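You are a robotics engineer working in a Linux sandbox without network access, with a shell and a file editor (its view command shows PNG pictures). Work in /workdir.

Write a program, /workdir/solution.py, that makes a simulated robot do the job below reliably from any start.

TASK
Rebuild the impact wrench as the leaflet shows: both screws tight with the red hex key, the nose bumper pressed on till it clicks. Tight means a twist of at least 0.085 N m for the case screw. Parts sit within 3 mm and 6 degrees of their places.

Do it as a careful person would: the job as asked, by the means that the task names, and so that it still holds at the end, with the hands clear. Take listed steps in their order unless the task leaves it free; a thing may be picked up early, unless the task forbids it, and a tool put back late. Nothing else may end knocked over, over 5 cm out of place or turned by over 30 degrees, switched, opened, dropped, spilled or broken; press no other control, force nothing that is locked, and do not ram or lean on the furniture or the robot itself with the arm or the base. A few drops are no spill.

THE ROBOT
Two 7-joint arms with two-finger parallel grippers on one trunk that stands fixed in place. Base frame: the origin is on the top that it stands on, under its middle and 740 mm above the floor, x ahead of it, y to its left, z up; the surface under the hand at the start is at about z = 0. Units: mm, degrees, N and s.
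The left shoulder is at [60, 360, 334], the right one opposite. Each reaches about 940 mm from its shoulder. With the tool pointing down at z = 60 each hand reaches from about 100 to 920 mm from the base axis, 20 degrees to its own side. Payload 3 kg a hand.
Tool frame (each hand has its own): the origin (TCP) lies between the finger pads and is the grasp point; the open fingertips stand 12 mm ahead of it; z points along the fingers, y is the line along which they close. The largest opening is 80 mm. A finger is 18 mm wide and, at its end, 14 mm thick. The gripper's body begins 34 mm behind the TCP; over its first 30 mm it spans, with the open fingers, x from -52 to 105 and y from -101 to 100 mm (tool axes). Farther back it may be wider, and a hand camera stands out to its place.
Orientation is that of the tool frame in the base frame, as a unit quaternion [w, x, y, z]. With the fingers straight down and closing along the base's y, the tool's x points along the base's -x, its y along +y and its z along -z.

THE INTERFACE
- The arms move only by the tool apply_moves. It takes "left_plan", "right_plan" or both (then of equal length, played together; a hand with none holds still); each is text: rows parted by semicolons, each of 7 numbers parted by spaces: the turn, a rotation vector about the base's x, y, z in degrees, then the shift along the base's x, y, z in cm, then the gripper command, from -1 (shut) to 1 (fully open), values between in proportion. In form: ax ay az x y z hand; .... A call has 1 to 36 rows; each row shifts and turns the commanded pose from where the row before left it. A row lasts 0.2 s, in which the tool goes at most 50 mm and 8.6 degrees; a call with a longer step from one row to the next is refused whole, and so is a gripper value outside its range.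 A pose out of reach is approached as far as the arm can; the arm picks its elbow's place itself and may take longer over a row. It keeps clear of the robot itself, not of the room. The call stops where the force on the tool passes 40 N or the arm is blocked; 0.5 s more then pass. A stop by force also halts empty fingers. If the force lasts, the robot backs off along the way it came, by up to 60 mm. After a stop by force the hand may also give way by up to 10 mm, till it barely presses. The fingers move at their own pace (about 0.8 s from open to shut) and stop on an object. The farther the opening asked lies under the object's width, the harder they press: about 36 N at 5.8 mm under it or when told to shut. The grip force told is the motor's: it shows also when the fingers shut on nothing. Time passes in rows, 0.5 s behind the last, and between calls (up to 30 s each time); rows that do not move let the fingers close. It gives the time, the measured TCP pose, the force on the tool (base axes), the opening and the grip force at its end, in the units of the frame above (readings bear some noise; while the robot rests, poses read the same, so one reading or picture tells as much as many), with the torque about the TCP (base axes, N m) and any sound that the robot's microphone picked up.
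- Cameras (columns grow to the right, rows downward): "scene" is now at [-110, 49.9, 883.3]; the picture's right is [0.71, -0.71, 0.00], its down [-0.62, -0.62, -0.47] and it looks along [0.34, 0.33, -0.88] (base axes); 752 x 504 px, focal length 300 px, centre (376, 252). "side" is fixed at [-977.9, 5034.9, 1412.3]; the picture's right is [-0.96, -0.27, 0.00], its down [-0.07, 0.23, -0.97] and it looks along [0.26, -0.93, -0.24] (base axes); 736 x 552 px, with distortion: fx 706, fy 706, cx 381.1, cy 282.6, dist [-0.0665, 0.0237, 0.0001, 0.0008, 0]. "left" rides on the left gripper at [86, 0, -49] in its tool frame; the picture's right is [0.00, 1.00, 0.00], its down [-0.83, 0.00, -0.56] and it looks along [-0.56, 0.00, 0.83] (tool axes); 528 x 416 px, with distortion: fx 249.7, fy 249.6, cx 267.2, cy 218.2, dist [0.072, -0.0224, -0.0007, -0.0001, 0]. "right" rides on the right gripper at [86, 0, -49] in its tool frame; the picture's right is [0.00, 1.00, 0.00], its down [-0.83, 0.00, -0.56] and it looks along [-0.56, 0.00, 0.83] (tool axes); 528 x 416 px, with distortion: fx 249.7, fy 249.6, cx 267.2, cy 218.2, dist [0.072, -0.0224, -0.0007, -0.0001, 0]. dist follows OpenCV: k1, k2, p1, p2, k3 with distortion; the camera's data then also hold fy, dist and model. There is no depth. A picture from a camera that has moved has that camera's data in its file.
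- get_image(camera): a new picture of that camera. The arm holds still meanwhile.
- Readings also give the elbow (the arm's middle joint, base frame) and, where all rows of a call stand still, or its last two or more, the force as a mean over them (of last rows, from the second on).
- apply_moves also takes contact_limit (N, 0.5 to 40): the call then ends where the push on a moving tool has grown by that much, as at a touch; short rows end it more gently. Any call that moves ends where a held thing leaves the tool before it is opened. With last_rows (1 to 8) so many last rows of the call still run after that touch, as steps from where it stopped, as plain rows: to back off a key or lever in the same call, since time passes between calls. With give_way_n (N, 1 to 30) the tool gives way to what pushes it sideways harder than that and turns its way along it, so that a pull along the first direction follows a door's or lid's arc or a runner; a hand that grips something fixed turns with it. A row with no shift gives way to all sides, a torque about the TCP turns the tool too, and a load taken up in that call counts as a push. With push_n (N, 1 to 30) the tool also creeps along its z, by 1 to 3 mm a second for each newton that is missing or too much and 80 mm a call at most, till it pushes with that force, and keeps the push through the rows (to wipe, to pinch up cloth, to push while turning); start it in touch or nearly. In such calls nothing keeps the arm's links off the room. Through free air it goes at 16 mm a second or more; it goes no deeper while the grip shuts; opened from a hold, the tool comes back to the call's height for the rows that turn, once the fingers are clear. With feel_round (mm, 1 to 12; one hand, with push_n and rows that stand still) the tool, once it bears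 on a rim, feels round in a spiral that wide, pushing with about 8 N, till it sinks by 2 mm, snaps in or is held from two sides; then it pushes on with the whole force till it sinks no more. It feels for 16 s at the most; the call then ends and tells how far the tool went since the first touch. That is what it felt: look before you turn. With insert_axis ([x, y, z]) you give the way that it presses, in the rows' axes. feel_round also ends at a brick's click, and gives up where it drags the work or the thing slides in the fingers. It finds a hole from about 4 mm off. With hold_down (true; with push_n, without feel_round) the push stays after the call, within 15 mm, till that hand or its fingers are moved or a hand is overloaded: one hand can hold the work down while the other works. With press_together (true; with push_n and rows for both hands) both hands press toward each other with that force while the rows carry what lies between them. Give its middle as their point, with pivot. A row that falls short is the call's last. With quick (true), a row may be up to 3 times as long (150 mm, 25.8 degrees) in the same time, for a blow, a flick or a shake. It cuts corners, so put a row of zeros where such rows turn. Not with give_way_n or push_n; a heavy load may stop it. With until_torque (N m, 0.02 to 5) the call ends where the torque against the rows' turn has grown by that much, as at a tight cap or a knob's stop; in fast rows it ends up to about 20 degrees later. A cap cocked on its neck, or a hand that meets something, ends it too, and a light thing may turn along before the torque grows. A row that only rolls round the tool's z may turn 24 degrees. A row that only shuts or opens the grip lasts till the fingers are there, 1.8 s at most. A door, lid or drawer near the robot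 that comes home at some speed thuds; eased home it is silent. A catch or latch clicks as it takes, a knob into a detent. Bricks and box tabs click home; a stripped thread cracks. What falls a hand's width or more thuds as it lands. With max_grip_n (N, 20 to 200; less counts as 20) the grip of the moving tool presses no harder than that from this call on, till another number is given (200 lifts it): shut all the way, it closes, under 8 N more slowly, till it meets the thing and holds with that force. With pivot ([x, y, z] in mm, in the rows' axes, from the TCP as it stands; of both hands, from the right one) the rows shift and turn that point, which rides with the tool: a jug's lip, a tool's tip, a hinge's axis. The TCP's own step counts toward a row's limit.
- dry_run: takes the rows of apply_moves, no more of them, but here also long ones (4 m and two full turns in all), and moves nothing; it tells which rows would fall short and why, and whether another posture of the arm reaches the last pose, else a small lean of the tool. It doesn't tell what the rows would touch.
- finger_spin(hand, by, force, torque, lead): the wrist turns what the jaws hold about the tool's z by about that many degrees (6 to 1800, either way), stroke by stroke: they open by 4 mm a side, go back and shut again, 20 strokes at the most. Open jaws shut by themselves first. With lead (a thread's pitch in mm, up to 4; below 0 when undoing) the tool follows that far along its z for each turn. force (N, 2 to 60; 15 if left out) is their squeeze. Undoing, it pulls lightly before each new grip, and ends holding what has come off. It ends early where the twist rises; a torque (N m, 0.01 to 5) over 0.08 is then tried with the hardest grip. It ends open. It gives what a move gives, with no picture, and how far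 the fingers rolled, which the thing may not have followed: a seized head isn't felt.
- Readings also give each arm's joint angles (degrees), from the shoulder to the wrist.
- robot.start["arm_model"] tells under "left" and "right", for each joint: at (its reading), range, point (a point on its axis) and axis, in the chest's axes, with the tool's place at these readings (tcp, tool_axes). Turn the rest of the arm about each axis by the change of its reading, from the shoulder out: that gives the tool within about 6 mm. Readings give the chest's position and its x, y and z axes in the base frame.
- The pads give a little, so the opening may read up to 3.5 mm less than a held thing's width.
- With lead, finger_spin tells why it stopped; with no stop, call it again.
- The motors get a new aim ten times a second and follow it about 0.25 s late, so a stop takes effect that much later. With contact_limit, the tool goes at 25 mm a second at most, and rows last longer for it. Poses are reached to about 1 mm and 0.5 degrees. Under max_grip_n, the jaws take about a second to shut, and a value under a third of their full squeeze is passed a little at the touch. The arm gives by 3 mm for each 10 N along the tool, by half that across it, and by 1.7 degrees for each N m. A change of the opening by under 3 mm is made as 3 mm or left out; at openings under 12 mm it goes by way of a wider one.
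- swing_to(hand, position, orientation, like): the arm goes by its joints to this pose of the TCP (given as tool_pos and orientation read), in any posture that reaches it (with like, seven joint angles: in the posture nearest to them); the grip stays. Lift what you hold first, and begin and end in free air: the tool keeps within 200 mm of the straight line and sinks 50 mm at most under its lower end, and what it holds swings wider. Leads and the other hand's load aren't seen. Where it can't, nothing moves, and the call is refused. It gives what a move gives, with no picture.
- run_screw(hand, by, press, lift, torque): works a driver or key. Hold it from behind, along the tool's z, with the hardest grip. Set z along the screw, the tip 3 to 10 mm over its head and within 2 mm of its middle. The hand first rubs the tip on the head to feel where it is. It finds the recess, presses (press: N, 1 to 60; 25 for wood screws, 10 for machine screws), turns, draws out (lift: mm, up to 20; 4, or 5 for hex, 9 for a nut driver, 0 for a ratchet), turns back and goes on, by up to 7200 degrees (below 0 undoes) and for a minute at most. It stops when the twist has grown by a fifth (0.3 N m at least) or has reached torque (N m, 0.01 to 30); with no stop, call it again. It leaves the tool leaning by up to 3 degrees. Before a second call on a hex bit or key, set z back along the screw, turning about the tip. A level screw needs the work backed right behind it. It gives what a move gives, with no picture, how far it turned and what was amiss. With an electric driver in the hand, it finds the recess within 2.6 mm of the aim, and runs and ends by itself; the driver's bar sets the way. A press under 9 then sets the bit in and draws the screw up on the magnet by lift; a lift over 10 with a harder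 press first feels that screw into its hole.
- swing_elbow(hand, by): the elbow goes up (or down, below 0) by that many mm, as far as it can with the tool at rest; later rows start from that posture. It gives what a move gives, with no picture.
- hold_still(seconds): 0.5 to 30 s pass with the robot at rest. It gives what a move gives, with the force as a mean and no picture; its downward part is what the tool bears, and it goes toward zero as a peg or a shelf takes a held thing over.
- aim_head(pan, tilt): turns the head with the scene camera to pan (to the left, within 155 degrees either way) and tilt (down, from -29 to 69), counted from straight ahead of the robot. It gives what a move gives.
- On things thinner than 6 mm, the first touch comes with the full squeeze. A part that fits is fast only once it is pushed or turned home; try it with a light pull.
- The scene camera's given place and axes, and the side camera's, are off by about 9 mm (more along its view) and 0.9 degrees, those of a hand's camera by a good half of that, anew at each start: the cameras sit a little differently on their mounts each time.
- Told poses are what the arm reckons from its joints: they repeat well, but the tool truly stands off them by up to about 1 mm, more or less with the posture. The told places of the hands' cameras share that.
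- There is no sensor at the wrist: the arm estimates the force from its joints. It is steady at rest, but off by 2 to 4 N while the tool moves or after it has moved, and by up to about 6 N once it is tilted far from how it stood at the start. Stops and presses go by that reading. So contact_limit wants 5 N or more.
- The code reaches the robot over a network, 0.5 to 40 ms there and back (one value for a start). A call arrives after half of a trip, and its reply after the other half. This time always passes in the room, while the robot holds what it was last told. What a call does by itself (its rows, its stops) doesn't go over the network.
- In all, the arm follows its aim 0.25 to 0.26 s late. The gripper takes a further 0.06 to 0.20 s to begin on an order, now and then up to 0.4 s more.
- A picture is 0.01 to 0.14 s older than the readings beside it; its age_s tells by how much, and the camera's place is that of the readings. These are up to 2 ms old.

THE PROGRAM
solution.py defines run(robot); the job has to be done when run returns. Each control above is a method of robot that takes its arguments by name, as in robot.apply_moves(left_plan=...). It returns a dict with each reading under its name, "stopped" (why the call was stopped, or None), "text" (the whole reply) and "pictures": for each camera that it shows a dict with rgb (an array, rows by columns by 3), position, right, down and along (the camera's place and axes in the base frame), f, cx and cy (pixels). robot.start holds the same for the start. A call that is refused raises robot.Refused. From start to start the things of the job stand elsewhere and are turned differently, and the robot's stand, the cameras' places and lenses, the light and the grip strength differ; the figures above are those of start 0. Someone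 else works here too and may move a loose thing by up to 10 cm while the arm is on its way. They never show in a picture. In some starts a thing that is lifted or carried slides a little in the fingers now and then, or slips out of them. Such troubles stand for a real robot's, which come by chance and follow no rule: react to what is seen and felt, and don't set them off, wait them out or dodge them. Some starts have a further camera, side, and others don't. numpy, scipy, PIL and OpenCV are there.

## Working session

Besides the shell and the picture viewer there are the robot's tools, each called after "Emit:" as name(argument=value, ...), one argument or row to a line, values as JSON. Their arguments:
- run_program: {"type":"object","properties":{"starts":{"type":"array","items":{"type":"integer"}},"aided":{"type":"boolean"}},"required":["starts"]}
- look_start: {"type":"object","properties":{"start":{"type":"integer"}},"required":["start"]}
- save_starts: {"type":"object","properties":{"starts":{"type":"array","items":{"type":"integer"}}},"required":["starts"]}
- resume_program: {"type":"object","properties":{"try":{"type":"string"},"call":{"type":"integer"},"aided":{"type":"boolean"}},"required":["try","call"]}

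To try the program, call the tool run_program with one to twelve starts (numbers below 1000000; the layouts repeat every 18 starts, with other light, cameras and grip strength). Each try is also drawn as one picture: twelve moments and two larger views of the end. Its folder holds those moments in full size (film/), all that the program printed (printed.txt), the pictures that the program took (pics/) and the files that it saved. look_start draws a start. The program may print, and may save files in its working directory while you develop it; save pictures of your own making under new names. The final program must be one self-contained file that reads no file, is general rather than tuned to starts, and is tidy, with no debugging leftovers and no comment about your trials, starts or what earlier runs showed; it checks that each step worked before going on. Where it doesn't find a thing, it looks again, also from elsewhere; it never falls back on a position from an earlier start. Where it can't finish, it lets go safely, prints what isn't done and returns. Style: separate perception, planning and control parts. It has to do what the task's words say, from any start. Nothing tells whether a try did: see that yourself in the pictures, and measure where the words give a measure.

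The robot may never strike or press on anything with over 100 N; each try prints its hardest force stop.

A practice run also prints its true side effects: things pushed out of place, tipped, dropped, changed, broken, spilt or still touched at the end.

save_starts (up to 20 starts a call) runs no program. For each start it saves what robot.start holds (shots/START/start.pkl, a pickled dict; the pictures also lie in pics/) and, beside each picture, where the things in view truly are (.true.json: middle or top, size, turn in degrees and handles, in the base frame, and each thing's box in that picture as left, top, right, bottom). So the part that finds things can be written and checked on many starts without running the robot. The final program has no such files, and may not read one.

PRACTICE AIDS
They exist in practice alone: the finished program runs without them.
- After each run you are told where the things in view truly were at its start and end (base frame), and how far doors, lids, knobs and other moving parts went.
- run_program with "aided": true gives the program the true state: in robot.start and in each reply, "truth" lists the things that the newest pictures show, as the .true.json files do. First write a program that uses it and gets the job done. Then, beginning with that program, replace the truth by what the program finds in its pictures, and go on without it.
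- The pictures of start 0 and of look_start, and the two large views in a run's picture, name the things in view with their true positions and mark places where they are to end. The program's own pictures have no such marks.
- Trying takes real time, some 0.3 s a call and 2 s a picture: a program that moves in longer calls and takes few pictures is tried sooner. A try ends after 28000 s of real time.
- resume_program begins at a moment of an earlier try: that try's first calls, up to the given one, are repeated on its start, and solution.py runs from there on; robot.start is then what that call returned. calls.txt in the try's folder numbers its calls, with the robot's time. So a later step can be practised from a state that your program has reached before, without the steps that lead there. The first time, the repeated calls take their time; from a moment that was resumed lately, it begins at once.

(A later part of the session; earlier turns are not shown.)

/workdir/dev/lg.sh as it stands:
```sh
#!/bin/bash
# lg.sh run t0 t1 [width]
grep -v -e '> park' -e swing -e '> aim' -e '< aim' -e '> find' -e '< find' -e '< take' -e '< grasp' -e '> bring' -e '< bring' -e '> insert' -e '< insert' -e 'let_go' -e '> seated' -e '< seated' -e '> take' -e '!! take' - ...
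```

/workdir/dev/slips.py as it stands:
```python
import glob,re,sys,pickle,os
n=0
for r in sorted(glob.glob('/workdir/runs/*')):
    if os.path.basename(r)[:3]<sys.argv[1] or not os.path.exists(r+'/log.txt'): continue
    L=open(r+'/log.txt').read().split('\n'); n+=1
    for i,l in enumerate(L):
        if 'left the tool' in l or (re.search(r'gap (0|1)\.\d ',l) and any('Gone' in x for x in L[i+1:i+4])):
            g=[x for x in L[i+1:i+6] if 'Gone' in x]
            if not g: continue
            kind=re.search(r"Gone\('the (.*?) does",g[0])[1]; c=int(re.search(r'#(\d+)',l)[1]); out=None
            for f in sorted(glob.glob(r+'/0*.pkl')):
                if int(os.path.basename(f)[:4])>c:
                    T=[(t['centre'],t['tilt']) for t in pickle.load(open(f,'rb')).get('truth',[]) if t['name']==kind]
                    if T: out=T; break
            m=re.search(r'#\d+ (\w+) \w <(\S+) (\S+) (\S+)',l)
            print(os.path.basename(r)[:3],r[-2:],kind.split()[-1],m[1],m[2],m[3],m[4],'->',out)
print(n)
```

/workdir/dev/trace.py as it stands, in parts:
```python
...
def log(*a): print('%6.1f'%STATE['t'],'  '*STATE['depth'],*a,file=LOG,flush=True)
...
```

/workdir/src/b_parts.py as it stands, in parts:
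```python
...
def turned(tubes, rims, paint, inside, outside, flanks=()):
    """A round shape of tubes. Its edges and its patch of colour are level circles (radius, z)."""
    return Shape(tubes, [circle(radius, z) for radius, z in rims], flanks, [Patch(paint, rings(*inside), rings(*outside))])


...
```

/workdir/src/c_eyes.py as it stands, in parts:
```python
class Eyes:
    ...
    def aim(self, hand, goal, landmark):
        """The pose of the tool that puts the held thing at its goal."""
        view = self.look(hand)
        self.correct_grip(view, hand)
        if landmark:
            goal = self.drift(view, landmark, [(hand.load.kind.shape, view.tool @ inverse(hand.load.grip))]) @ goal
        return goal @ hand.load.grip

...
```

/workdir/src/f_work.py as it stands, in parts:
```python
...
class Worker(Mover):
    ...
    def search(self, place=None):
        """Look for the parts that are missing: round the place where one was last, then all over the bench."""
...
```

```bash
cd /workdir && bash dev/lg.sh 033_start59 1400 1530 230
```

```text
1403 grip m0.72 [1.3 0.3 0.1 0.1 0.3 0.1] err[0.2 0.2 -0.2] yaw1 tilt2
1403 M fixture m0.60 [-0.8 0.6 -0.4 0 0 0.7] <224.5 -410.1 -0.4 y0.4 t0>
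1404 #713 l <228 -410.6 162.6 y180 t14.1> F [-1.2 -1.3 -1 ] gap 15.1 
1404 grip m0.73 [1.4 0.3 0.1 0.1 0.3 0.2] err[0.5 -0.3 0.1] yaw0 tilt2
1404 M fixture m0.58 [-0.3 0.6 0 0 0 1 ] <225 -410.1 0 y0.8 t0>
1405 #715 l <229.1 -410.3 160.4 y-179.2 t14.4> F [-0.2 0.2 -0.2] gap 15.1 
1412 #716 l <228.5 -410.5 115.2 y-179.3 t14.5> F [-1.7 -1.1 1.3] gap 15.1 {cl: 6} T
1413 #717 l <228.4 -410.5 115.1 y-179.3 t14.5> F [-1.5 -1 1.1] gap 23 
1414 #718 l <228.2 -410.2 129.7 y-179.3 t14.5> F [-1.1 -0.9 -0.8] gap 23 
1414 #720 l <228.5 -410.2 156.3 y-179.3 t14.5> F [-0.6 -0.5 -1.8] gap 23 
1414 M red hex key m0.57 [-1.6 0.3 0 0 0 0.1] err[-1 -0.4 -0.8] yaw0 tilt2
1414 > press_bumper
1414 > grasp bumper<101.1 -225.8 0 y0 t0> Reach(left <102 -220.7 15.3 y-100 t14> hover118 c84 q[42 22 39 134 -30 17 5.])
1426 M nose bumper m0.61 [-0.9 -1.1 0 0 0 0 ] err[0.2 -0.9 -0.2] yaw0 tilt0
1433 #729 l <106.9 -192.2 130.5 y-99.9 t13.9> F [-0.8 -0.2 -1.4] gap 59.1 
1433 M nose bumper m0.67 [-0.2 0.5 0 0 0 0 ] err[0 -0.4 -0.2] yaw0 tilt0
1434 #731 l <101.7 -211.9 52.9 y-100 t14.1> F [-2 -0.4 0 ] gap 59.1 
1434 M nose bumper m0.65 [-0.2 -0.5 0 0 0 0 ] err[-0.2 -0.8 -0.2] yaw0 tilt0
1436 #734 l <102 -221.7 16.3 y-100 t14.3> F [-1.2 -0.9 -0.4] gap 59.1 {cl: 8} 
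1437 #735 l <100.8 -221.3 15.2 y-100 t14.2> F [-0.2 -0.9 0 ] gap 59.1 
1439 #736 l <101.2 -221.5 15.4 y-100.1 t13.8> F [-1 -2.3 2.4] gap 41.7 
1440 #737 l <101.4 -221.5 20.8 y-100.1 t13.8> F [-3 -2 -1.1] gap 41.7 
1441 #739 l <101.7 -221.3 134.9 y-100.1 t13.8> F [-1.1 -0.5 0.6] gap 41.7 
1444 grip m0.44 [0.3 0 0 0 -0.1 0 ] err[0.1 0.1 0 ] yaw0 tilt0
1444 M hammer case m0.68 [-0.3 -0.6 0.8 0 0 0.1] err[-0.5 0.2 0.3] yaw0 tilt0
1446 #744 l <281.1 -97.5 181.6 y-59.8 t13.4> F [-1.1 -0.9 0.1] gap 41.7 
1446 grip m0.42 [0.3 -0.1 -0.1 0 0 0 ] err[-0.4 0.1 -0.2] yaw0 tilt0
1446 M hammer case m0.60 [0 -1.3 0.3 0 0 -1.1] err[-0.2 -0.5 -0.2] yaw-1 tilt0
1447 #746 l <282.1 -97.5 179.9 y-60.7 t13.5> F [-0.8 -2.6 0.5] gap 41.7 
1447 MISS bumper l 2.03 tool -1.96 0.21 grip -0.76 1.15 tilt 0
1448 #747 l <282.4 -97.2 173.9 y-60.8 t13.8> F [0.3 1 -0.5] gap 41.7 {cl: 6} T
1451 #748 l <282.8 -97.7 168.2 y-60.8 t13.9> F [-4.6 9.2 12.2] gap 41.7 {push: 16} 
1453 #749 l <283 -98.2 167.2 y-60.8 t14> F [-4.6 14.5 19.9] gap 41.7 {push: 22} 
1455 #750 l <283.6 -99.6 165.1 y-61 t14.1> F [-7.7 14.5 26.5] gap 42 {push: 29} 
1456 #751 l <283.5 -98.5 194.6 y-60.9 t13.4> F [-3 -1.1 -2.1] gap 42 
1457 grip m0.16 [0.1 0.1 -0.4 0 0 0 ] err[1.6 -2.4 -3.3] yaw0 tilt6
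1457 M hammer case m0.69 [-0.3 -0.6 0.7 0 0 0.1] err[-0.6 0.2 0.2] yaw0 tilt0
1459 #755 l <281.9 -96.1 181.4 y-60 t13.6> F [-2.6 -0.7 0.2] gap 42 
1459 grip m0.20 [0.4 0.3 -0.1 0 -0.1 0 ] err[1.3 -2.6 -3.6] yaw0 tilt6
1459 M hammer case m0.61 [0 -1.2 0.2 0 0 -0.9] err[-0.2 -0.4 -0.3] yaw-1 tilt0
1460 #757 l <282.6 -97.1 180.1 y-60.4 t14> F [-1.1 -1.2 0.8] gap 42 
1460 MISS bumper l 0.57 tool 0.42 -0.36 grip 1.53 0.54 tilt 6
1465 #758 l <283.8 -99.3 162.2 y-61 t14.2> F [-1.4 0.3 2.4] gap 42 {cl: 34}  | : the force on the tool passed its limit at 69 N (the readings are from after the stop)
1467 #759 l <283.8 -99.3 162.1 y-61 t14.2> F [-4.7 8.4 13.1] gap 42 {push: 16} 
1469 #760 l <283.8 -99.3 162.1 y-61 t14.2> F [-5.7 11.3 21 ] gap 42 {push: 22} 
1471 #761 l <283.8 -99.3 162.1 y-61 t14> F [-5.7 11.9 23.4] gap 42 {push: 29} 
1473 #762 l <283.1 -98.9 196.4 y-60.6 t14.1> F [-0.4 -0.7 -1.5] gap 42 
1474 grip m0.12 [-0.1 0.1 -0.1 0 0 0 ] err[1.6 -3.8 -7.4] yaw0 tilt8
1474 M hammer case m0.64 [-0.3 -1.2 0.4 0 0 -1 ] err[-0.5 -0.5 -0.1] yaw-1 tilt0
1475 #766 l <282.2 -96.7 180.9 y-60.8 t14> F [-0.1 -1.8 -1.7] gap 42 
1475 grip m0.20 [0.1 0.5 0.4 0 0 0 ] err[1.8 -3.1 -7.7] yaw0 tilt8
1475 M hammer case m0.63 [0.2 -1.1 0.5 0 0 -0.9] err[-0.1 -0.3 0 ] yaw-1 tilt0
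1476 #768 l <283.1 -96.4 179.2 y-60.9 t14> F [-1.5 -1.3 -0.5] gap 42 
1476 MISS bumper l 1.95 tool 1.89 0.07 grip 3.00 0.78 tilt 8
1482 #769 l <282.9 -97.6 162.4 y-60.8 t14.3> F [-2.1 -2.9 1.8] gap 41.7 {cl: 38}  | T
1484 #770 l <283 -97.9 162.3 y-60.8 t13.6> F [-3.8 2.2 15.8] gap 41.7 {push: 16} 
1487 #771 l <283 -97.9 162.3 y-60.8 t13.7> F [-4.2 3.2 18.5] gap 41.7 {push: 22} 
1489 #772 l <283 -97.9 162.3 y-60.8 t13.7> F [-7.8 7.2 26.7] gap 41.7 {push: 29} 
1490 #773 l <283.2 -98.1 162.4 y-60.7 t13.6> F [-1.4 -1.1 1.2] gap 41.7  | : the force on the tool passed its limit at 45 N (the readings are from after the stop)
1490 !! press_bumper Trouble('the nose bumper does not click on')
1490 > put left seat<99.8 -226.8 0 y0 t0>
1490 !! bring Trouble('could not bring the nose bumper to its place')
1490 !! insert Trouble('could not bring the nose bumper to its place')
1490 !! put Trouble('could not bring the nose bumper to its place')
1490 > lay_down left
1491 !! lay_down Trouble('the left arm was stopped: stopped (left hand): the force on the tool passed its limit at 49 N (the readings are from after the stop); the commanded pose is now the measured one')
1491 > put left seat<99.8 -226.8 0 y0 t0>
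1491 !! bring Trouble('could not bring the nose bumper to its place')
1491 !! insert Trouble('could not bring the nose bumper to its place')
1491 !! put Trouble('could not bring the nose bumper to its place')
1491 > lay_down left
1493 !! lay_down Trouble('the left arm was stopped: stopped (left hand): the force on the tool passed its limit at 170 N (the readings are from after the stop); the commanded pose is now the measured one')
1493 > put left seat<99.8 -226.8 0 y0 t0>
1493 !! bring Trouble('could not bring the nose bumper to its place')
1493 !! insert Trouble('could not bring the nose bumper to its place')
1493 !! put Trouble('could not bring the nose bumper to its place')
1493 > lay_down left
1499 #779 l <289.9 89.7 12.6 y0 t0.4> F [-0.6 -1.7 -1.1] gap 41.7 {cl: 6} 
1500 #780 l <290.2 89.5 12.7 y-0.1 t0.4> F [-0.9 -2.8 -0.5] gap 50.7 
1501 #781 l <289.8 90.1 27.5 y-0.1 t0.4> F [-1 -0.1 -1.6] gap 50.7 
1503 #783 l <290 91 136.8 y-0.1 t0.4> F [-1.9 -0.3 -1.9] gap 50.7 
1503 !! lay_down Gone('the nose bumper does not stay where it is meant to be')
1504 #785 l <290.1 90.7 142.3 y-0.1 t0.4> F [-0.6 -0.3 -0.4] gap 50.7 
1504 > search <290 90 0 y0 t0>
1507 #787 l <334 89.7 250.6 y0.1 t34.1> F [-0.2 0.1 0.7] gap 79.8 
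1507 STOCK + bumper<291.5 90.1 0 y0 t0> err[-1.5 0.1 -0.2] yaw0 tilt0
1507 > press_bumper
1507 > grasp bumper<291.5 90.1 0 y0 t0> Reach(left <291.5 90.1 13.5 y30 t0> hover118 c39 q[52 -8 -3 164 -1 23 80.])
1515 #790 l <291.8 89.7 132.1 y29.9 t0.1> F [0.2 -0.3 0.5] gap 58.8 
1515 M nose bumper m0.70 [0.9 -0.4 0 0 0 0 ] err[-0.5 -0.3 -0.2] yaw0 tilt0
1516 #792 l <292.4 89.6 53.1 y29.9 t0.1> F [-1.8 -1.1 0.8] gap 58.8 
1516 M nose bumper m0.67 [0.1 0.1 0 0 0 0 ] err[-0.5 -0.2 -0.2] yaw0 tilt0
1519 #795 l <292.3 89.9 12.8 y29.9 t0.1> F [-0.2 0.2 0.6] gap 58.8 {cl: 8} 
1520 #796 l <292.4 90 12.6 y29.9 t0.1> F [-0.6 -0.3 1.4] gap 42 
1521 #797 l <292.4 90.1 17.4 y29.9 t0> F [-1.6 -1.2 -0.9] gap 42 
1523 #799 l <292.4 90.5 132.8 y29.9 t0> F [-0.2 0.1 -0.7] gap 42 
1527 #802 l <300.7 54.8 200.5 y12.1 t1.1> F [-1.1 -0.5 -0.1] gap 51.5 
1527 !! bring Gone('the nose bumper does not stay where it is meant to be')
1527 !! press_bumper Gone('the nose bumper does not stay where it is meant to be')
1527 > search <300.7 54.8 200.5 y12.1 t1.1>
```

```bash
cd /workdir && cat dev/rs.py dev/depth.py; grep -n -A14 "run_s" runs/033_start57/log.txt | tail -22 | cut -c1-420
```

```text
import glob,re,sys,collections
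rows=[]
for f in sorted(glob.glob('/workdir/runs/*/log.txt')):
    run=f.split('/')[3]
    if run[:3]<sys.argv[1]: continue
    miss=None; last=None; t0=0; out=[]
    for l in open(f):
        m=re.search(r'MISS key (\w) ([\d.]+) tool (\S+) (\S+)',l)
        if m: miss=float(m[2]); t0=float(l.split()[0])
        if '> tighten' in l: out.append('|')
        m=re.search(r'run_s (\w) <(\S+) (\S+) (\S+) y(\S+) t(\S+)>.*turned: (\S+)(.*)',l)
        if m:
            why=m[8]; w='T' if 'twist' in why else 'NR' if 'no recess' in why else 'LEFT' if 'left its' in why else 'SLID' if 'slid off' in why else 'NT' if 'no touch' in why else '' if not why.strip() else why[:30]
            out.append('%s/%s%s/t%.0f'%('%.1f'%miss if miss is not None else '-',m[7],w,float(m[6])))
    if out: print(run[4:],' '.join(out)[:330])
import re,sys,glob,collections
D=collections.defaultdict(list)
for r in sorted(sum((glob.glob('/workdir/runs/%s*'%a) for a in sys.argv[1:]),[])):
    kind=None; tgt=None; mode=None
    for l in open(r+'/log.txt'):
        m=re.search(r'> (fit|put|tighten|press_bumper) ?(.*?) ?(seat<|$)',l)
        if m: mode=m.group(1); kind=m.group(2).split()[-1] if mode=='fit' else mode[:5]
        m=re.search(r'< aim <\S+ \S+ (\S+) y\S+ t(\S+)>',l)
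        if m: tgt=float(m.group(1)); tilt=float(m.group(2))
        m=re.search(r"apply (\w) <\S+ \S+ (\S+) .*(contact_limit': 6|feel_round)",l)
        if m and tgt:
            d='%.1f'%(float(m.group(2))-tgt)
            if m.group(3)[0]=='c': D[kind].append(r[-2:]+m.group(1)+('L' if tilt>6 else '')+':'+d)
            else: D[kind][-1]+='>'+d
for k,v in D.items(): print(k,*v)
992-1395.5      #635 swing l <285.2 -39.9 310.1 y120.3 t3.3> F [ 0.8  1.1 -0.8] gap 14.9  dq2 
993-1395.5    < bring <285.4 -40.7 141.0 y-60.2 t0.0>
994-1395.5    > aim left <285.4 -40.7 141.0 y-60.2 t0.0> [shape <285.4 0.3 70.0 y90.0 t0.0>]
995-1395.5      grip m0.76 [ 0.2  0.1 -0.3 -0.  -0.   0.2] err[-0.6  0.8 -2.4] yaw-0 tilt1
996-1395.5      measure hammer case m0.65 [ 0.5  0.2 -0.7  0.  -0.   0.7] err[-0.2  0.5 -1.2] yaw1 tilt0
997-1395.5    < aim <286.4 -39.7 249.2 y120.9 t3.3>
--
1005:1438.9    #641 run_s l <285.5 -35.4 237.7 y-175.9 t4.1> F [ 1.2  2.2 -1.7] gap 14.9 {'by': 4000, 'press': 10, 'lift': 5, 'torque': 0.15}  turned: 5.0 | stopped: the twist has grown
1006-1440.1    #642 apply l <286.3 -35.6 248.0 y-175.9 t4.2> F [ 0.5  1.4 -2.4] gap 14.9   
1007-1440.1    > draw_out left seat<285.4 -40.7 141.0 y90.0 t0.0>
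1008-1441.0      #643 apply l <286.0 -35.3 256.0 y-175.9 t4.2> F [ 0.1  2.  -3.6] gap 14.9   
1009-1442.0      #645 apply l <285.5 -35.1 281.0 y-175.9 t4.2> F [ 1.5  1.5 -3.1] gap 14.9   
1010-1443.0      #648 apply l <285.3 -34.8 306.2 y-175.9 t4.2> F [ 1.1  0.8 -3. ] gap 14.9   
1011-1444.1      #651 apply l <285.3 -34.9 331.5 y-176.0 t4.2> F [ 0.3  1.4 -3.3] gap 14.9   
1012-1444.1      REGRIP m0.63 [ 0.4  0.  -0.3  0.3  0.5  0.4] err[-0.9 -0.1 -3. ] yaw-1 tilt1
1013-1444.1  > return_key
1014-1444.1    > put left seat<225.2 -310.3 4.0 y-0.3 t0.0>
1015-1444.1      > insert left seat<225.2 -310.3 4.0 y-0.3 t0.0>
1016-1444.1        > bring left seat<225.2 -310.3 4.0 y-0.3 t0.0>
1017-1447.1          #653 swing l <223.6 -309.7 208.9 y-179.8 t3.6> F [ 1.   3.2 -2.6] gap 14.9  dq2 
1018-1447.1        < bring <225.2 -310.3 4.0 y-0.3 t0.0>
1019-1447.1        > aim left <225.2 -310.3 4.0 y-0.3 t0.0> [shape <225.2 -310.3 -0.0 y0.0 t0.0>]
```

```bash
cd /workdir && python3 dev/depth.py 033 | cut -c1-220; python3 dev/depth.py 031 | cut -c1-220
```

```text
gear 54r:0.2 54rL:0.5 54rL:11.8>-0.7 55l:0.0 55l:9.2 55r:0.3 57l:0.2 57r:0.2 57l:0.1 59l:-0.4 59l:-0.1 59lL:0.2 61l:-0.1 61r:0.3 61r:-0.3 62r:0.0 62rL:0.2 62r:0.0
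spindle 54l:0.5 55r:-0.4 57r:0.1 59l:0.0 61l:-0.5 62r:0.3
seat 54lL:0.2 55r:-0.3 57r:0.0 59l:-0.5 61r:0.1 62rL:-0.4
spring 54r:-0.3 55r:-0.5 57r:-0.5 59r:-0.6 61r:-1.7 62rL:-0.2
hammer 54r:0.2 55r:0.1 57r:0.7 59l:0.2 61r:0.5 62r:0.2
anvil 54lL:-0.1 55r:0.5 57r:0.2 59l:0.2 61r:0.1 62r:0.5
put 54l:0.1 54r:-0.3 54l:-0.3 55rL:0.7 55lL:42.6>0.5 55l:42.8>0.9 55lL:-0.7 57l:-0.6 59rL:0.3 59lL:0.2 59l:0.0 59lL:-0.2 59lL:-151.7 61lL:-0.6 61l:-0.5 62l:0.2
case 54l:31.0 54l:0.7 55l:29.9 55l:0.4 57r:30.9 57r:0.4 59l:30.8 59l:0.2 61r:31.6 61r:0.3 62r:30.2 62r:0.2
screw 54l:0.8 54l:15.0>0.4 55l:0.0 55lL:1.0 57l:0.7 57l:0.1 59l:0.6 59lL:0.9 61l:1.0 61l:0.5 62r:1.2 62l:0.6
press 54l:0.4 55l:1.8 57l:0.5 59lL:9.6 59l:0.5 61l:0.3 62l:0.1
washer 55l:0.1 57r:0.2 59l:0.2 61r:1.6 62r:0.5
gear 54r:0.2 54rL:10.1 54rL:11.7>5.9 54rL:7.6>0.6 55l:-0.1 55l:10.1 55r:10.0>0.2 56l:-0.3 56l:-0.2 56l:0.0 57l:-0.1 57r:0.6 57r:0.0 58l:0.2 58l:-0.1 58l:-0.5 60l:-0.3 60l:-0.1 60r:-0.2
spindle 54l:0.1 55l:-0.2 56l:0.1 57r:0.2 58r:-0.3 60rL:0.6
seat 54lL:0.3 55r:-0.3 56r:0.5 57r:0.3 58r:-0.2 60r:0.1
spring 54r:-0.5 55r:-0.3 56rL:-0.2 57r:-0.2 58rL:-0.3 60r:-0.2
hammer 54r:0.0 55r:0.0 56r:0.6 57r:0.8 58r:0.1 60r:0.5
anvil 54lL:0.6 55l:0.0 56r:0.3 57r:0.0 58r:0.9 60r:0.7
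put 54l:0.1 54r:-0.5 54lL:39.4>38.0 54l:-0.3 54rL:42.0>41.5 54r:-0.6 54lL:2.3 54lL:35.2>31.4 54lL:31.6>-16.9 54l:-0.1 55lL:42.7>42.4 55lL:1.7 55lL:-2.2 55rL:42.3>0.5 55l:42.5>0.4 55lL:-0.7 56r:0.9 56r:1.2 56l:-0.3 57lL:3
case 54l:31.0 54l:0.4 55l:30.5 55l:1.0 56r:30.7 56r:0.7 57r:30.8 57r:0.6 58r:30.9 58r:0.0 60l:30.9 60l:0.2
screw 54l:47.3>37.9 54l:60.5>58.1 54lL:60.9>58.5 54r:48.6>41.1 54rL:60.7>60.4 54rL:60.8>60.9 54r:48.6>42.1 54r:48.6>0.1 54l:47.5>40.5 54l:47.9>16.4 54l:60.4>56.5 55l:47.6>40.5 55l:47.9>40.2 55lL:62.1>60.7 55l:48.3>37.8 5
press 54l:0.5 55l:0.5 56l:0.3 58l:-0.1 60l:0.8
washer 55l:0.1 57r:0.3 58r:-1.1 60r:0.2
```

```bash
cd /workdir && for s in 54 55 57 59 61 62; do echo == $s; grep -E "run_s|> tighten" runs/033_start$s/log.txt | sed -E "s/\{'by.*15\}//; s/F \[[^]]*\] gap [0-9.]* //; s/  */ /g; s/stopped: //" | cut -c1-130 | awk '/tighten/{print $3,$4; next} {print}' | grep -E "twist|tighten"; done; ls runs/033_start57/*.pkl | tail -22
```

```text
== 54
tighten seat<41.0
 833.7 #459 run_s l <284.4 108.5 239.7 y-148.4 t0.9> turned: 333.0 | the twist has grown
tighten seat<-41.0
1008.7 #513 run_s l <285.0 191.6 237.8 y145.9 t2.7> turned: 254.0 | the twist has grown
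== 55
tighten seat<41.0
 919.7 #509 run_s l <288.8 -52.6 241.4 y-87.1 t10.3> turned: 218.0 | the twist has grown
tighten seat<-41.0
1357.9 #663 run_s l <284.9 -143.0 243.1 y-132.3 t2.3> turned: 460.0 | the twist has grown
== 57
tighten seat<41.0
1008.3 #533 run_s l <285.1 42.2 241.1 y-88.9 t2.8> turned: 5.0 | the twist has grown
tighten seat<-41.0
1438.9 #641 run_s l <285.5 -35.4 237.7 y-175.9 t4.1> turned: 5.0 | the twist has grown
== 59
tighten seat<41.0
 983.9 #537 run_s l <284.9 -51.2 162.3 y-63.4 t4.3> turned: 0.0 | the twist has grown
1058.0 #579 run_s l <285.0 -60.0 241.7 y178.9 t2.1> turned: 263.0 | the twist has grown
tighten seat<-41.0
1361.4 #670 run_s l <286.9 -143.0 240.0 y-134.7 t4.7> turned: 370.0 | the twist has grown
== 61
tighten seat<41.0
 873.1 #452 run_s l <278.9 47.0 168.3 y-54.7 t0.4> turned: 50.0 | the twist has grown
1585.9 #651 run_s l <286.9 40.0 239.3 y-148.0 t7.1> turned: 165.0 | the twist has grown
tighten seat<-41.0
1894.2 #764 run_s l <285.6 -42.3 242.6 y-172.3 t2.0> turned: 50.0 | the twist has grown
== 62
tighten seat<41.0
 902.3 #458 run_s l <283.2 141.9 240.4 y-2.2 t0.9> turned: 464.0 | the twist has grown
tighten seat<-41.0
1131.9 #530 run_s l <283.0 58.6 238.4 y4.2 t0.7> turned: 5.0 | the twist has grown
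runs/033_start57/0603_aim_key.pkl
runs/033_start57/0610_draw_out_key.pkl
runs/033_start57/0613_draw_out_key.pkl
runs/033_start57/0616_draw_out_key.pkl
runs/033_start57/0619_aim_key.pkl
runs/033_start57/0621_aim_key.pkl
runs/033_start57/0628_draw_out_key.pkl
runs/033_start57/0631_draw_out_key.pkl
runs/033_start57/0634_draw_out_key.pkl
runs/033_start57/0637_aim_key.pkl
runs/033_start57/0639_aim_key.pkl
runs/033_start57/0646_draw_out_key.pkl
runs/033_start57/0649_draw_out_key.pkl
runs/033_start57/0652_draw_out_key.pkl
runs/033_start57/0655_aim_key.pkl
runs/033_start57/0657_aim_key.pkl
runs/033_start57/0664_find_key.pkl
runs/033_start57/0668_find_bumper.pkl
runs/033_start57/0670_find_bumper.pkl
runs/033_start57/0679_aim_bumper.pkl
runs/033_start57/0681_aim_bumper.pkl
runs/033_start57/0689_seated.pkl
```

```bash
cd /workdir && bash dev/lg.sh 033_start57 1130 1445 200 | grep -E "run_s|REGRIP|MISS|tighten"; cat dev/show.py dev/pre.py | head -80
```

```text
1162 #569 run_s l <284.9 -40.9 252.8 y125.8 t3.6> F [-0.3 1.5 -2.4] gap 14.9  turned: 41
1167 REGRIP m0.77 [0 0 -0.2 0.1 0.6 0.1] err[-1.1 0 -2.4] yaw-1 tilt1
1172 MISS key l 1.77 tool 1.00 -1.47 grip 0.31 -0.43 tilt 1
1234 #587 run_s l <288.4 -37.2 242.2 y-102.5 t2.9> F [-0.9 0.4 -1.8] gap 14.9  turned: 0 | stopped: the bit has found no recess
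1239 REGRIP m0.66 [0.5 -0.1 -0.3 0 0.3 -0.3] err[-0.4 -0.3 -2.9] yaw-1 tilt3
1247 MISS key l 2.23 tool 1.07 -1.95 grip 0.42 -0.67 tilt 1
1310 #605 run_s l <291.4 -40.2 248.7 y-65.9 t1.7> F [-0.8 0.5 -2.8] gap 14.9  turned: 0 | stopped: the bit has found no recess
1315 REGRIP m0.65 [0.6 0 -0.4 -0.3 0.3 0.2] err[-0.4 0.4 -1.7] yaw0 tilt5
1323 MISS key l 2.02 tool 2.01 0.05 grip 1.60 0.75 tilt 1
1385 #623 run_s l <279.6 -37.2 237.9 y-118.9 t2.9> F [0.9 0.1 0.3] gap 14.9  turned: 0 | stopped: the bit has found no recess
1391 REGRIP m0.68 [-0.8 0 0.6 0.3 -0.2 -0.1] err[-0.4 -0.1 -2.9] yaw0 tilt3
1398 MISS key l 0.90 tool 0.28 -0.85 grip -0.10 0.24 tilt 1
1438 #641 run_s l <285.5 -35.4 237.7 y-175.9 t4.1> F [1.2 2.2 -1.7] gap 14.9  turned: 5 | stopped: the twist has grown
1444 REGRIP m0.63 [0.4 0 -0.3 0.3 0.5 0.4] err[-0.9 -0.1 -3 ] yaw-1 tilt1
exec(open('/workdir/dev/pre.py').read())
# show.py run pattern... : crops round the jig (or whole with 'full')
items=[]; args=sys.argv[2:]; whole='full' in args
for a in [a for a in args if a!='full']:
    v,E,H=scene('/workdir/runs/%s*/%s*.pkl'%(sys.argv[1],a))
    px=full(v) if whole else v.project(moved(E.bench.plate,lattice([-50,50],[-55,55],[0,115])))
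    items.append((v,[np.clip(px,0,v.size-1)],v.name))
overlay(items,cell=480,cols=3,pad=0)
for f in ('src/a_head.py','src/b_shapes.py','src/b_parts.py','src/c_vision.py','src/c_eyes.py','src/d_plan.py','dev/vis.py'): exec(open('/workdir/'+f).read())
KINDS={k.name:k for k in COUNTS}
def tpose(t): return standing((*t['centre'][:2],t['foot_top_z'][0]),t['yaw'] if KINDS[t['name']].period else 0)
def truths(V):
    T={}
    for v in V:
        for t in v.d.get('truth',[]):
            if not any(length(np.subtract(t['centre'],o['centre']))<5 for o in T.setdefault(t['name'],[])): T[t['name']].append(t)
    return T
exec(open('/workdir/dev/vis2.py').read())
```

```bash
cd /workdir && cat > dev/rs2.py <<'E'
import glob,re,sys,collections,numpy as np
rows=[]
for f in sorted(glob.glob('/workdir/runs/*/log.txt')):
    run=f.split('/')[3]
    if run[:3]<sys.argv[1]: continue
    miss=None;aim=None;k=0
    for l in open(f):
        m=re.search(r'MISS key (\w) ([\d.]+) tool (\S+) (\S+) grip (\S+) (\S+) tilt (\S+)',l)
        if m: miss=[float(x) for x in m.groups()[1:]]
        m=re.search(r'< aim <(\S+) (\S+) (\S+) y(\S+) t(\S+)>',l)
        if m: aim=[float(x) for x in m.groups()]
        if '> tighten' in l: k=0
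        m=re.search(r'run_s (\w) <(\S+) (\S+) (\S+) y(\S+) t(\S+)>.*turned: (\S+)(.*)',l)
        if m and miss:
            why=m[8]; w='T' if 'twist' in why else 'NR' if 'no recess' in why else 'LEFT' if 'left its' in why else 'SLID' if 'slid off' in why else 'NT' if 'no touch' in why else 'ok' if not why.strip() else why[:30]
            rows.append((run,m[1],miss[0],aim[4],miss[5],float(m[7]),w,float(m[4]),k,aim[3],np.hypot(float(m[2])-aim[0],float(m[3])-aim[1]))); k+=1
print(len(rows))
def tab(name,key,bins):
    print(name)
    for a,b in zip(bins,bins[1:]):
        R=[r for r in rows if a<=key(r)<b]
        if R: print('  %4.1f-%4.1f n%3d'%(a,b,len(R)),dict(collections.Counter(r[6] for r in R)),'mean turned(ok) %.0f'%np.mean([r[5] for r in R if r[6]!='T'] or [0]))
tab('miss',lambda r:r[2],[0,.7,1.2,1.8,2.5,99])
tab('aim tilt',lambda r:r[3],[0,.7,1.5,2.5,4,99])
tab('true tilt',lambda r:r[4],[0,.7,1.5,2.5,4,99])
tab('k',lambda r:r[8],[0,1,2,3,5,99])
tab('side',lambda r:r[1]=='l',[0,1,2])
tab('yaw',lambda r:r[9],[-180,-120,-60,0,60,120,181])
E
python3 dev/rs2.py 026
```

```text
143
miss
   0.0- 0.7 n 30 {'ok': 15, 'T': 5, ' | stopped: the work gives way': 1, 'NT': 1, 'NR': 5, 'SLID': 1, 'LEFT': 2} mean turned(ok) 262
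   0.7- 1.2 n 35 {'ok': 19, 'NR': 9, 'LEFT': 1, 'T': 5, 'NT': 1} mean turned(ok) 292
   1.2- 1.8 n 32 {'NR': 4, 'T': 8, 'ok': 18, 'SLID': 1, 'NT': 1} mean turned(ok) 280
   1.8- 2.5 n 15 {'ok': 7, 'NR': 6, 'T': 2} mean turned(ok) 246
   2.5-99.0 n 31 {'ok': 9, 'NR': 1, 'SLID': 6, 'T': 8, 'NT': 7} mean turned(ok) 163
aim tilt
   0.0- 0.7 n 33 {'ok': 19, 'T': 6, ' | stopped: the work gives way': 1, 'SLID': 2, 'NR': 5} mean turned(ok) 321
   0.7- 1.5 n 38 {'ok': 18, 'NR': 9, 'T': 8, 'LEFT': 2, 'NT': 1} mean turned(ok) 278
   1.5- 2.5 n 23 {'NR': 2, 'T': 6, 'SLID': 2, 'ok': 13} mean turned(ok) 296
   2.5- 4.0 n 22 {'NR': 7, 'ok': 9, 'T': 3, 'SLID': 1, 'NT': 1, 'LEFT': 1} mean turned(ok) 209
   4.0-99.0 n 27 {'ok': 9, 'NR': 2, 'T': 5, 'SLID': 3, 'NT': 8} mean turned(ok) 136
true tilt
   0.0- 0.7 n  3 {'ok': 2, 'T': 1} mean turned(ok) 388
   0.7- 1.5 n119 {'ok': 61, 'NR': 23, 'T': 23, ' | stopped: the work gives way': 1, 'SLID': 5, 'LEFT': 3, 'NT': 3} mean turned(ok) 267
   1.5- 2.5 n 11 {'NR': 2, 'T': 4, 'SLID': 1, 'ok': 4} mean turned(ok) 277
   4.0-99.0 n 10 {'ok': 1, 'SLID': 2, 'NT': 7} mean turned(ok) 59
k
   0.0- 1.0 n 27 {'ok': 13, ' | stopped: the work gives way': 1, 'NR': 8, 'SLID': 2, 'T': 1, 'NT': 1, 'LEFT': 1} mean turned(ok) 249
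   1.0- 2.0 n 26 {'ok': 19, 'SLID': 1, 'T': 1, 'LEFT': 1, 'NR': 4} mean turned(ok) 351
   2.0- 3.0 n 25 {'NR': 3, 'T': 6, 'ok': 14, 'SLID': 2} mean turned(ok) 288
   3.0- 5.0 n 34 {'ok': 13, 'NR': 6, 'T': 10, 'SLID': 2, 'NT': 3} mean turned(ok) 198
   5.0-99.0 n 31 {'T': 10, 'NT': 6, 'SLID': 1, 'ok': 9, 'NR': 4, 'LEFT': 1} mean turned(ok) 168
side
   1.0- 2.0 n143 {'ok': 68, 'NR': 25, 'T': 28, ' | stopped: the work gives way': 1, 'SLID': 8, 'LEFT': 3, 'NT': 10} mean turned(ok) 252
yaw
  -180.0--120.0 n 12 {'ok': 9, 'T': 1, 'SLID': 1, 'NT': 1} mean turned(ok) 374
  -120.0--60.0 n  8 {'ok': 5, 'T': 2, 'SLID': 1} mean turned(ok) 429
  -60.0- 0.0 n 10 {'ok': 3, 'T': 1, 'LEFT': 1, 'NT': 5} mean turned(ok) 158
   0.0-60.0 n  4 {'T': 1, 'NT': 2, 'ok': 1} mean turned(ok) 157
  60.0-120.0 n 50 {'ok': 21, 'NR': 10, 'T': 14, 'SLID': 4, 'LEFT': 1} mean turned(ok) 288
  120.0-181.0 n 59 {'ok': 29, ' | stopped: the work gives way': 1, 'T': 9, 'NR': 15, 'NT': 2, 'SLID': 2, 'LEFT': 1} mean turned(ok) 200
```

```bash
cd /workdir && bash dev/lg.sh 033_start61 500 1600 200 | grep -E "run_s|REGRIP|MISS|tighten|put|grasp" | cut -c1-150; sed -n 1,3p runs/033_start61/calls.txt; grep -m2 run_screw runs/033_start61/calls.txt | cut -c1-600
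```

```text
515 MISS screw l 1.30 tool -0.69 -1.10 grip -0.42 -0.06 tilt 1
526 > tighten seat<41 0 71 y0 t0>
526 > grasp key<226.3 -309.1 4 y0 t0> Reach(left <226.3 -309.1 114 y180 t0> hover72 c30 q[68 34 10 93 -7 54 -100.])
547 MISS key l 1.17 tool 0.21 -1.15 grip 0.17 0.66 tilt 1
610 #379 run_s l <285.8 46.1 250.4 y-30.1 t0.3> F [0.5 0.5 1.2] gap 15  turned: 0 | stopped: the bit has found no recess
615 REGRIP m0.78 [0.3 0.4 0.6 0.4 -0.8 0.1] err[-0.5 0.2 -1 ] yaw0 tilt0
623 MISS key l 1.05 tool 0.77 -0.72 grip 0.12 0.75 tilt 1
686 #397 run_s l <287.1 44.9 251.3 y-36.5 t0.5> F [1.3 -0.2 -0.1] gap 15  turned: 0 | stopped: the bit has found no recess
691 REGRIP m0.71 [0.3 0.1 -0.3 -0.1 0.8 0 ] err[0.1 0.4 -1 ] yaw-1 tilt1
698 MISS key l 1.58 tool 1.16 -1.07 grip 0.24 -0.27 tilt 1
761 #415 run_s l <287.1 46.2 250.1 y-35.9 t0.7> F [0.7 -0.7 1 ] gap 15  turned: 0 | stopped: the bit has found no recess
766 REGRIP m0.75 [0.2 0 -0.1 0.1 0.6 0 ] err[-0.6 -0.2 -0.7] yaw0 tilt1
775 MISS key l 0.74 tool 0.57 0.47 grip -0.23 1.25 tilt 1
838 #434 run_s l <286.1 44 249.6 y-36 t0.6> F [1 0.5 0.3] gap 15  turned: 0 | stopped: the bit has found no recess
843 REGRIP m0.75 [0 0 0.1 -0.1 0.8 0 ] err[-0.6 0.3 -1.6] yaw0 tilt3
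851 MISS key l 1.23 tool -0.13 -1.22 grip -0.54 -0.15 tilt 1
873 #452 run_s l <278.9 47 168.3 y-54.7 t0.4> F [3.2 0.8 0.4] gap 15  turned: 50 | stopped: the twist has grown
880 REGRIP m0.61 [0.4 0 -0.4 0.1 0.1 -0.2] err[-0.6 0.3 -1.2] yaw0 tilt3
888 MISS key l 1.52 tool -1.21 0.92 grip -1.29 0.62 tilt 1
944 #470 run_s l <287.5 52.8 245.4 y120.7 t3.2> F [2.2 -0.8 -1.5] gap 15  turned: 171
949 REGRIP m0.76 [-0.2 -0.1 0.2 0.3 0.6 0.1] err[0.1 0 -1.2] yaw0 tilt2
955 MISS key l 0.57 tool -0.52 -0.23 grip -1.06 -0.32 tilt 1
1017 #489 run_s l <282.4 37.7 243.9 y-59.5 t1.3> F [0.8 0.2 -1.1] gap 15  turned: 0 | stopped: the bit has found no recess
1022 REGRIP m0.63 [0.3 0 -0.3 -0.2 0.1 0.1] err[0 0.1 -0.7] yaw0 tilt4
1030 MISS key l 0.50 tool -0.04 -0.50 grip -0.36 -0.42 tilt 1
1093 #507 run_s l <282.9 40.3 251.7 y-5.8 t0.4> F [3.3 -0.3 -0.8] gap 15  turned: 0 | stopped: the bit has found no recess
1098 REGRIP m0.72 [0 0 0.1 -0.1 0.9 0 ] err[-0.1 0.6 -0.6] yaw0 tilt4
1106 MISS key l 1.10 tool 1.09 -0.14 grip 0.99 -0.02 tilt 1
1155 #525 run_s l <284.3 39.2 255.4 y129.1 t3.3> F [1.5 -0.3 -2.2] gap 15  turned: 21
1159 REGRIP m0.79 [0 -0.1 -0.2 0.4 -0.3 -0.1] err[-0.2 -0.2 -1 ] yaw0 tilt1
1164 MISS key l 0.07 tool 0.02 0.07 grip -0.43 0.28 tilt 1
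1190 #543 run_s l <284 52.5 238.7 y85.9 t2.6> F [1.5 -1.7 0 ] gap 15  turned: 221 | stopped: the bit has left its recess
1196 REGRIP m0.81 [0 0 -0.1 0.1 -0.1 0 ] err[-0.1 0.3 -1.3] yaw0 tilt2
1201 MISS key l 0.65 tool -0.61 -0.22 grip -0.89 -0.17 tilt 1
1264 #561 run_s l <283.2 40.3 246.1 y-56.2 t1.9> F [0 -0.3 -0.2] gap 15  turned: 0 | stopped: the bit has found no recess
1269 REGRIP m0.64 [0.2 0.1 -0.3 -0.5 0.2 0 ] err[-0.1 0.3 -0.8] yaw0 tilt4
1276 MISS key l 0.58 tool -0.38 0.45 grip -0.06 0.89 tilt 1
1324 #579 run_s l <287.3 47.4 255.4 y90.3 t5.4> F [1.7 0.8 -1.6] gap 15  turned: 291
1329 REGRIP m0.77 [0.1 0 -0.1 0.2 0.4 0 ] err[-0.7 0 -0.4] yaw0 tilt2
1334 MISS key l 0.19 tool -0.09 0.17 grip -0.47 0.02 tilt 1
1397 #597 run_s l <284.5 37.8 248.5 y-58.8 t3.3> F [0.7 0.3 -0.9] gap 15  turned: 0 | stopped: the bit has found no recess
1402 REGRIP m0.68 [0.2 0 -0.2 -0.3 0.5 0 ] err[0.2 0.4 -0.7] yaw0 tilt3
1410 MISS key l 1.35 tool 0.78 1.10 grip 0.65 1.27 tilt 1
1460 #615 run_s l <287.5 40.1 250.4 y86.7 t6.5> F [0.8 0.5 -3.4] gap 15  turned: 342
1465 REGRIP m0.81 [0 0 -0.2 0.1 0.4 -0.3] err[-0.2 0.3 -0.5] yaw0 tilt2
1470 MISS key l 0.35 tool 0.19 -0.29 grip -0.12 -0.24 tilt 1
1530 #633 run_s l <287.8 41.3 247 y90.1 t6.6> F [1.5 -0.6 -1.8] gap 15  turned: 794
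1535 REGRIP m0.76 [0 0 -0.3 -0.1 0.5 0 ] err[0.2 0.4 -0.8] yaw0 tilt2
1540 MISS key l 0.44 tool -0.27 -0.34 grip -0.64 -0.41 tilt 1
1585 #651 run_s l <286.9 40 239.3 y-148 t7.1> F [2.6 0.2 0.7] gap 15  turned: 165 | stopped: the twist has grown
1591 REGRIP m0.76 [0.2 0 -0.3 -0.1 0.3 0 ] err[0.1 0.2 -1.1] yaw0 tilt1
1591 > tighten seat<-41 0 71 y0 t0>
1597 MISS key l 0.43 tool -0.41 0.10 grip -1.29 0.97 tilt 1
1 2.5 s swing_to
2 5.3 s swing_to
3 6.3 s swing_to
379 610.8 s run_screw
397 686.2 s run_screw
```

```bash
cd /workdir && for r in 033_start54 033_start55 033_start57 033_start61 033_start62 031_start56 031_start58; do echo == $r; awk '/MISS bumper/{f=1} f' runs/$r/log.txt | grep -E "MISS|apply" | head -5 | sed -E "s/  */ /g; s/'//g; s/stopped in row [0-9]* \([a-z]* hand\)//" | cut -c1-150; done
```

```text
== 033_start54
1045.9 MISS bumper l 0.93 tool -0.77 0.53 grip -0.20 0.74 tilt 0.0
1049.4 #556 apply l <284.4 148.8 162.2 y-121.1 t0.6> F [-2.6 -1.2 0.8] gap 42.2 {contact_limit: 6} : TOUCH
1051.5 #557 apply l <284.6 148.8 161.9 y-121.1 t0.6> F [-7.9 2.9 14.8] gap 42.2 {push_n: 16} 
1053.6 #558 apply l <284.6 149.0 160.8 y-121.2 t0.6> F [-7.8 5.3 21.8] gap 42.2 {push_n: 22} heard: snap
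1055.2 #559 apply l <284.6 149.1 160.8 y-121.2 t0.6> F [-2.2 -0.7 1. ] gap 51.2 
== 033_start55
1437.0 MISS bumper l 2.37 tool 2.29 -0.59 grip 1.33 -0.69 tilt 0.0
1439.9 #737 apply l <284.3 -100.0 164.1 y-179.9 t0.1> F [-1.2 0.7 0.3] gap 41.8 {contact_limit: 6} : TOUCH
1442.0 #738 apply l <284.1 -100.4 162.3 y-179.9 t0.3> F [-6. 8. 15.4] gap 41.8 {push_n: 16} 
1444.1 #739 apply l <284.3 -100.1 161.2 y-179.9 t0.4> F [-7.5 10.6 22.4] gap 41.8 {push_n: 22} heard: snap
1445.7 #740 apply l <284.3 -100.1 161.2 y-179.9 t0.4> F [0.5 1.2 0.9] gap 51.1 
== 033_start57
1480.0 MISS bumper l 1.22 tool -0.19 -1.20 grip 0.15 -0.81 tilt 0.0
1483.7 #683 apply l <285.7 0.3 163.0 y120.5 t0.2> F [-0.9 1.4 -0.3] gap 41.9 {contact_limit: 6} : TOUCH
1485.8 #684 apply l <285.9 -0.2 161.6 y120.5 t0.5> F [-4.3 4.8 15.5] gap 41.9 {push_n: 16} heard: snap
1487.4 #685 apply l <285.9 -0.2 161.6 y120.5 t0.7> F [-0.3 1.8 -1.7] gap 51.1 
1488.3 #686 apply l <285.8 1.1 169.8 y120.5 t0.5> F [-0.3 1.5 -2.4] gap 51.1 
== 033_start61
1932.4 MISS bumper l 0.05 tool -0.04 0.03 grip -0.28 -0.29 tilt 0.0
1936.2 #806 apply l <285.3 -0.8 163.1 y120.9 t0.0> F [ 1.6 0.2 -0.9] gap 41.8 {contact_limit: 6} : TOUCH
1938.4 #807 apply l <285.1 -0.6 161.4 y121.1 t0.3> F [-1.5 5.1 16.4] gap 41.8 {push_n: 16} heard: snap
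1940.0 #808 apply l <285.1 -0.6 161.4 y121.1 t0.3> F [ 2.6 1. -1.7] gap 50.8 
1940.9 #809 apply l <285.0 -0.6 169.7 y121.1 t0.3> F [ 2.5 -0.4 -1. ] gap 50.8 
== 033_start62
1175.7 MISS bumper l 0.83 tool 0.67 0.49 grip 1.52 0.61 tilt 0.0
1179.1 #573 apply l <284.8 99.9 163.2 y-179.8 t0.4> F [-0.4 1.3 3.6] gap 41.6 {contact_limit: 6} : TOUCH
1181.2 #574 apply l <284.7 99.8 163.0 y-179.9 t0.3> F [-3.3 5.1 16.3] gap 41.6 {push_n: 16} 
1183.3 #575 apply l <284.7 99.7 162.9 y-179.9 t0.3> F [-4.8 6.9 22. ] gap 41.6 {push_n: 22} 
1185.4 #576 apply l <285.1 99.7 160.3 y-179.9 t0.1> F [-3. 7.9 30.1] gap 42.0 {push_n: 29} 
== 031_start56
 940.5 MISS bumper l 0.58 tool -0.37 -0.45 grip 0.27 -0.25 tilt 0.0
 944.2 #469 apply l <284.4 1.2 163.2 y120.8 t0.4> F [-0.6 0. -0.5] gap 41.6 {contact_limit: 6} : TOUCH
 946.3 #470 apply l <284.4 1.2 162.9 y120.8 t0.5> F [-3.8 6. 17.1] gap 41.6 {push_n: 16} 
 948.4 #471 apply l <284.4 1.2 162.8 y120.8 t0.6> F [-5.3 8.2 21.9] gap 41.6 {push_n: 22} 
 950.5 #472 apply l <284.4 1.6 161.4 y120.8 t0.7> F [-6.8 10.9 29.9] gap 41.6 {push_n: 29} heard: snap
== 031_start58
1011.8 MISS bumper l 1.38 tool 0.74 -1.17 grip 0.63 -0.31 tilt 0.0
1015.4 #452 apply l <284.5 100.1 162.4 y-120.6 t0.4> F [ 1.3 -2.6 0. ] gap 41.6 {contact_limit: 6} : TOUCH
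1017.5 #453 apply l <284.7 100.2 162.1 y-120.7 t0.0> F [-3.4 2.3 17.5] gap 41.6 {push_n: 16} 
1019.6 #454 apply l <284.8 100.2 162.0 y-120.7 t0.0> F [-4.8 4. 22.9] gap 41.6 {push_n: 22} 
1021.7 #455 apply l <284.3 100.3 161.2 y-120.7 t0.0> F [-6.4 5.4 29.1] gap 41.6 {push_n: 29} heard: snap
```

```bash
cd /workdir && awk '/MISS bumper/{f=1} f' runs/033_start62/log.txt | grep -E "MISS|apply|grip m|seated" | sed -n 5,22p | sed -E "s/  */ /g; s/'//g; s/stopped in row [0-9]* \([a-z]* hand\)//" | cut -c1-170; echo; for r in runs/0{2[4-9],3[0-3]}_*; do grep -E "snap" $r/log.txt | sed -E "s/.*F (\[[^]]*\]).*(\{.*\}).*/\2/" | tr '\n' ' '; done
```

```text
1185.4 #576 apply l <285.1 99.7 160.3 y-179.9 t0.1> F [-3. 7.9 30.1] gap 42.0 {push_n: 29} 
1186.9 #577 apply l <283.3 100.6 194.7 y-179.9 t0.6> F [-1. -0.7 -2.7] gap 41.6 
1187.8 grip m0.30 [-0.1 -0.1 -0.6 0.1 -0.1 0. ] err[-1. 0.4 -0.8] yaw-0 tilt2
1189.2 #581 apply l <284.1 100.3 179.7 y-179.9 t0.1> F [-2.4 -0.2 0.7] gap 41.6 
1189.2 grip m0.41 [ 0.4 -0.1 -1.9 0. -0.3 0. ] err[0.2 0.7 0.2] yaw-0 tilt2
1190.0 #583 apply l <284.1 100.4 176.5 y-179.9 t0.1> F [-1.3 -1.4 1.6] gap 41.6 
1190.0 MISS bumper l 1.15 tool -0.96 -0.63 grip -0.18 -0.34 tilt 2.0
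1195.4 #584 apply l <284.5 100.1 160.6 y-179.9 t0.1> F [1.1 0.6 0.6] gap 41.6 {contact_limit: 34} heard: snap | : TOUCH
1196.5 #585 apply l <284.5 100.1 160.6 y-179.9 t0.1> F [-0.4 2.1 3.3] gap 50.8 
1197.4 #586 apply l <284.3 100.2 175.4 y-179.9 t0.2> F [-2.4 0.1 0.5] gap 50.8 
1198.5 #588 apply l <283.7 100.8 217.1 y-179.9 t0.1> F [-0.2 -0.9 -1.2] gap 50.8 
1198.5 > seated left nose bumper <284.2 100.3 149.0 y-29.8 t0.0>
1198.5 < seated <284.3 100.2 149.0 y-29.8 t0.0>
1200.4 #591 apply l <282.9 101.6 342.5 y180.0 t0.1> F [-0.7 -1.7 0. ] gap 50.8 

{'push_n': 28} {'push_n': 16} {'push_n': 16} {'push_n': 29} {'push_n': 22} {'push_n': 16} {'push_n': 22} {'push_n': 22} {'push_n': 29} {'push_n': 29} {'push_n': 22} {'push_n': 22} {'push_n': 22} {'push_n': 16} {'contact_limit': 34} {'push_n': 16} {'contact_limit': 34} 
```

```bash
cd /workdir && cat dev/x_key.py dev/ed.py dev/vis2.py; cat runs/*/log.txt | grep -o "heard: [a-z ]*" | sort | uniq -c; ls runs/033_start59/ | grep -A3 -B3 find_key | tail -12; python3 dev/slips.py 033 | cut -c1-200
```

```text
def run(robot):
    link=Link(robot); STATE['link']=link
    h=Hand(link,'left'); h.opening=0
    base=pointing_down((285,41,300),0)
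    def series(tag):
        for k,(z,yaw) in enumerate([(265,0),(300,0),(335,0)]):
            h.glide(pointing_down((285,41,z+10),0)); STATE['tag']=tag; link.call('get_image',camera='left')
    h.glide(raised(h.pose,45)); h.glide(base)
    series('s0')
    for k,(side,far) in enumerate([(1,6),(1,14),(1,26),(-1,8),(-1,22),(-1,36)]):
        x=285+side*50
        h.glide(pointing_down((x,0,330),0)); h.glide(pointing_down((x,0,240),0),contact_limit=6)
        h.glide(pointing_down((285+side*(34-far),0,240),0),step=2)
        h.glide(pointing_down((285+side*75,0,240),0),step=5); h.glide(pointing_down((285+side*75,0,330),0)); h.glide(pointing_down((285,41,330),0))
        series('s%d'%(k+1))
V='/workdir/src/c_vision.py'; Y='/workdir/src/c_eyes.py'; W='/workdir/src/f_work.py'; C='/workdir/src/e_ctrl.py'; P='/workdir/src/d_plan.py'; B='/workdir/src/b_parts.py'; S='/workdir/src/b_shapes.py'; A='/workdir/src/a_head.py'; T='/workdir/dev/trace.py'
def sub(f,a,b,n=1):
    s=open(f).read(); assert s.count(a)>=1,(f,a); open(f,'w').write(s.replace(a,b) if n==0 else s.replace(a,b,n))
def span(f,a,z,b):
    """replace from a up to (not including) z; z None = to the end"""
    s=open(f).read(); i=s.index(a); j=len(s) if z is None else s.index(z,i+1); open(f,'w').write(s[:i]+b+s[j:])
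def scene(f):
    """view, eyes with bench as logged"""
    E=Eyes(None,Bench()); v=load(f,E.cameras); d=v.d
    for s,(o,w) in d['cams'].items(): E.cameras[s].offset=o; E.cameras[s].wood=w
    E.bench.fixtures={globals()[n]:p for n,p in d['fixtures'].items()}; E.bench.things=[Thing(KINDS[n],p,f) for n,p,f in d['things']]
    class H: side=d['cam']; load=None; gap=v.gap; pose=v.tool
    if H.side in d['held']: n,g,p=d['held'][H.side]; H.load=Load(Thing(KINDS[n],p),inverse(g))
    E.look=lambda h:v
    return v,E,H
def full(v): return np.array([[12,12],[515,403.]])
ST0=pickle.load(open(sorted(glob.glob('/workdir/shots/*/start.pkl'))[0],'rb'))
class FH:
    def __init__(s,side,q): s.side=side; s.kinematics=Kinematics(ST0['arm_model'][side],ST0['chest position']); s.planner=ArmPlanner(s.kinematics); s.joints=np.array(q,float)
def planner_at(f):
    v,E,H=scene(f); return Planner({s:FH(s,v.d[s+'_joint angles']) for s in OTHER},E.bench),E.bench,v,H
     14 heard: snap
      4 heard: snap 
      8 heard: thud 
0684_aim_key.pkl
0686_aim_key.pkl
0694_find_key.pkl
0697_find_key.pkl
0700_find_key.pkl
0702_find_key.pkl
0712_aim_key.pkl
0714_aim_key.pkl
0721_find_key.pkl
0725_find_bumper.pkl
0730_find_bumper.pkl
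0732_find_bumper.pkl
033 57 hammer swing 107.5 74.9 194.9 -> [([105.0, 71.0, 13.0], 0)]
033 59 bumper swing 300.7 54.7 200.4 -> [([415.0, 87.0, 6.0], 180)]
6
```

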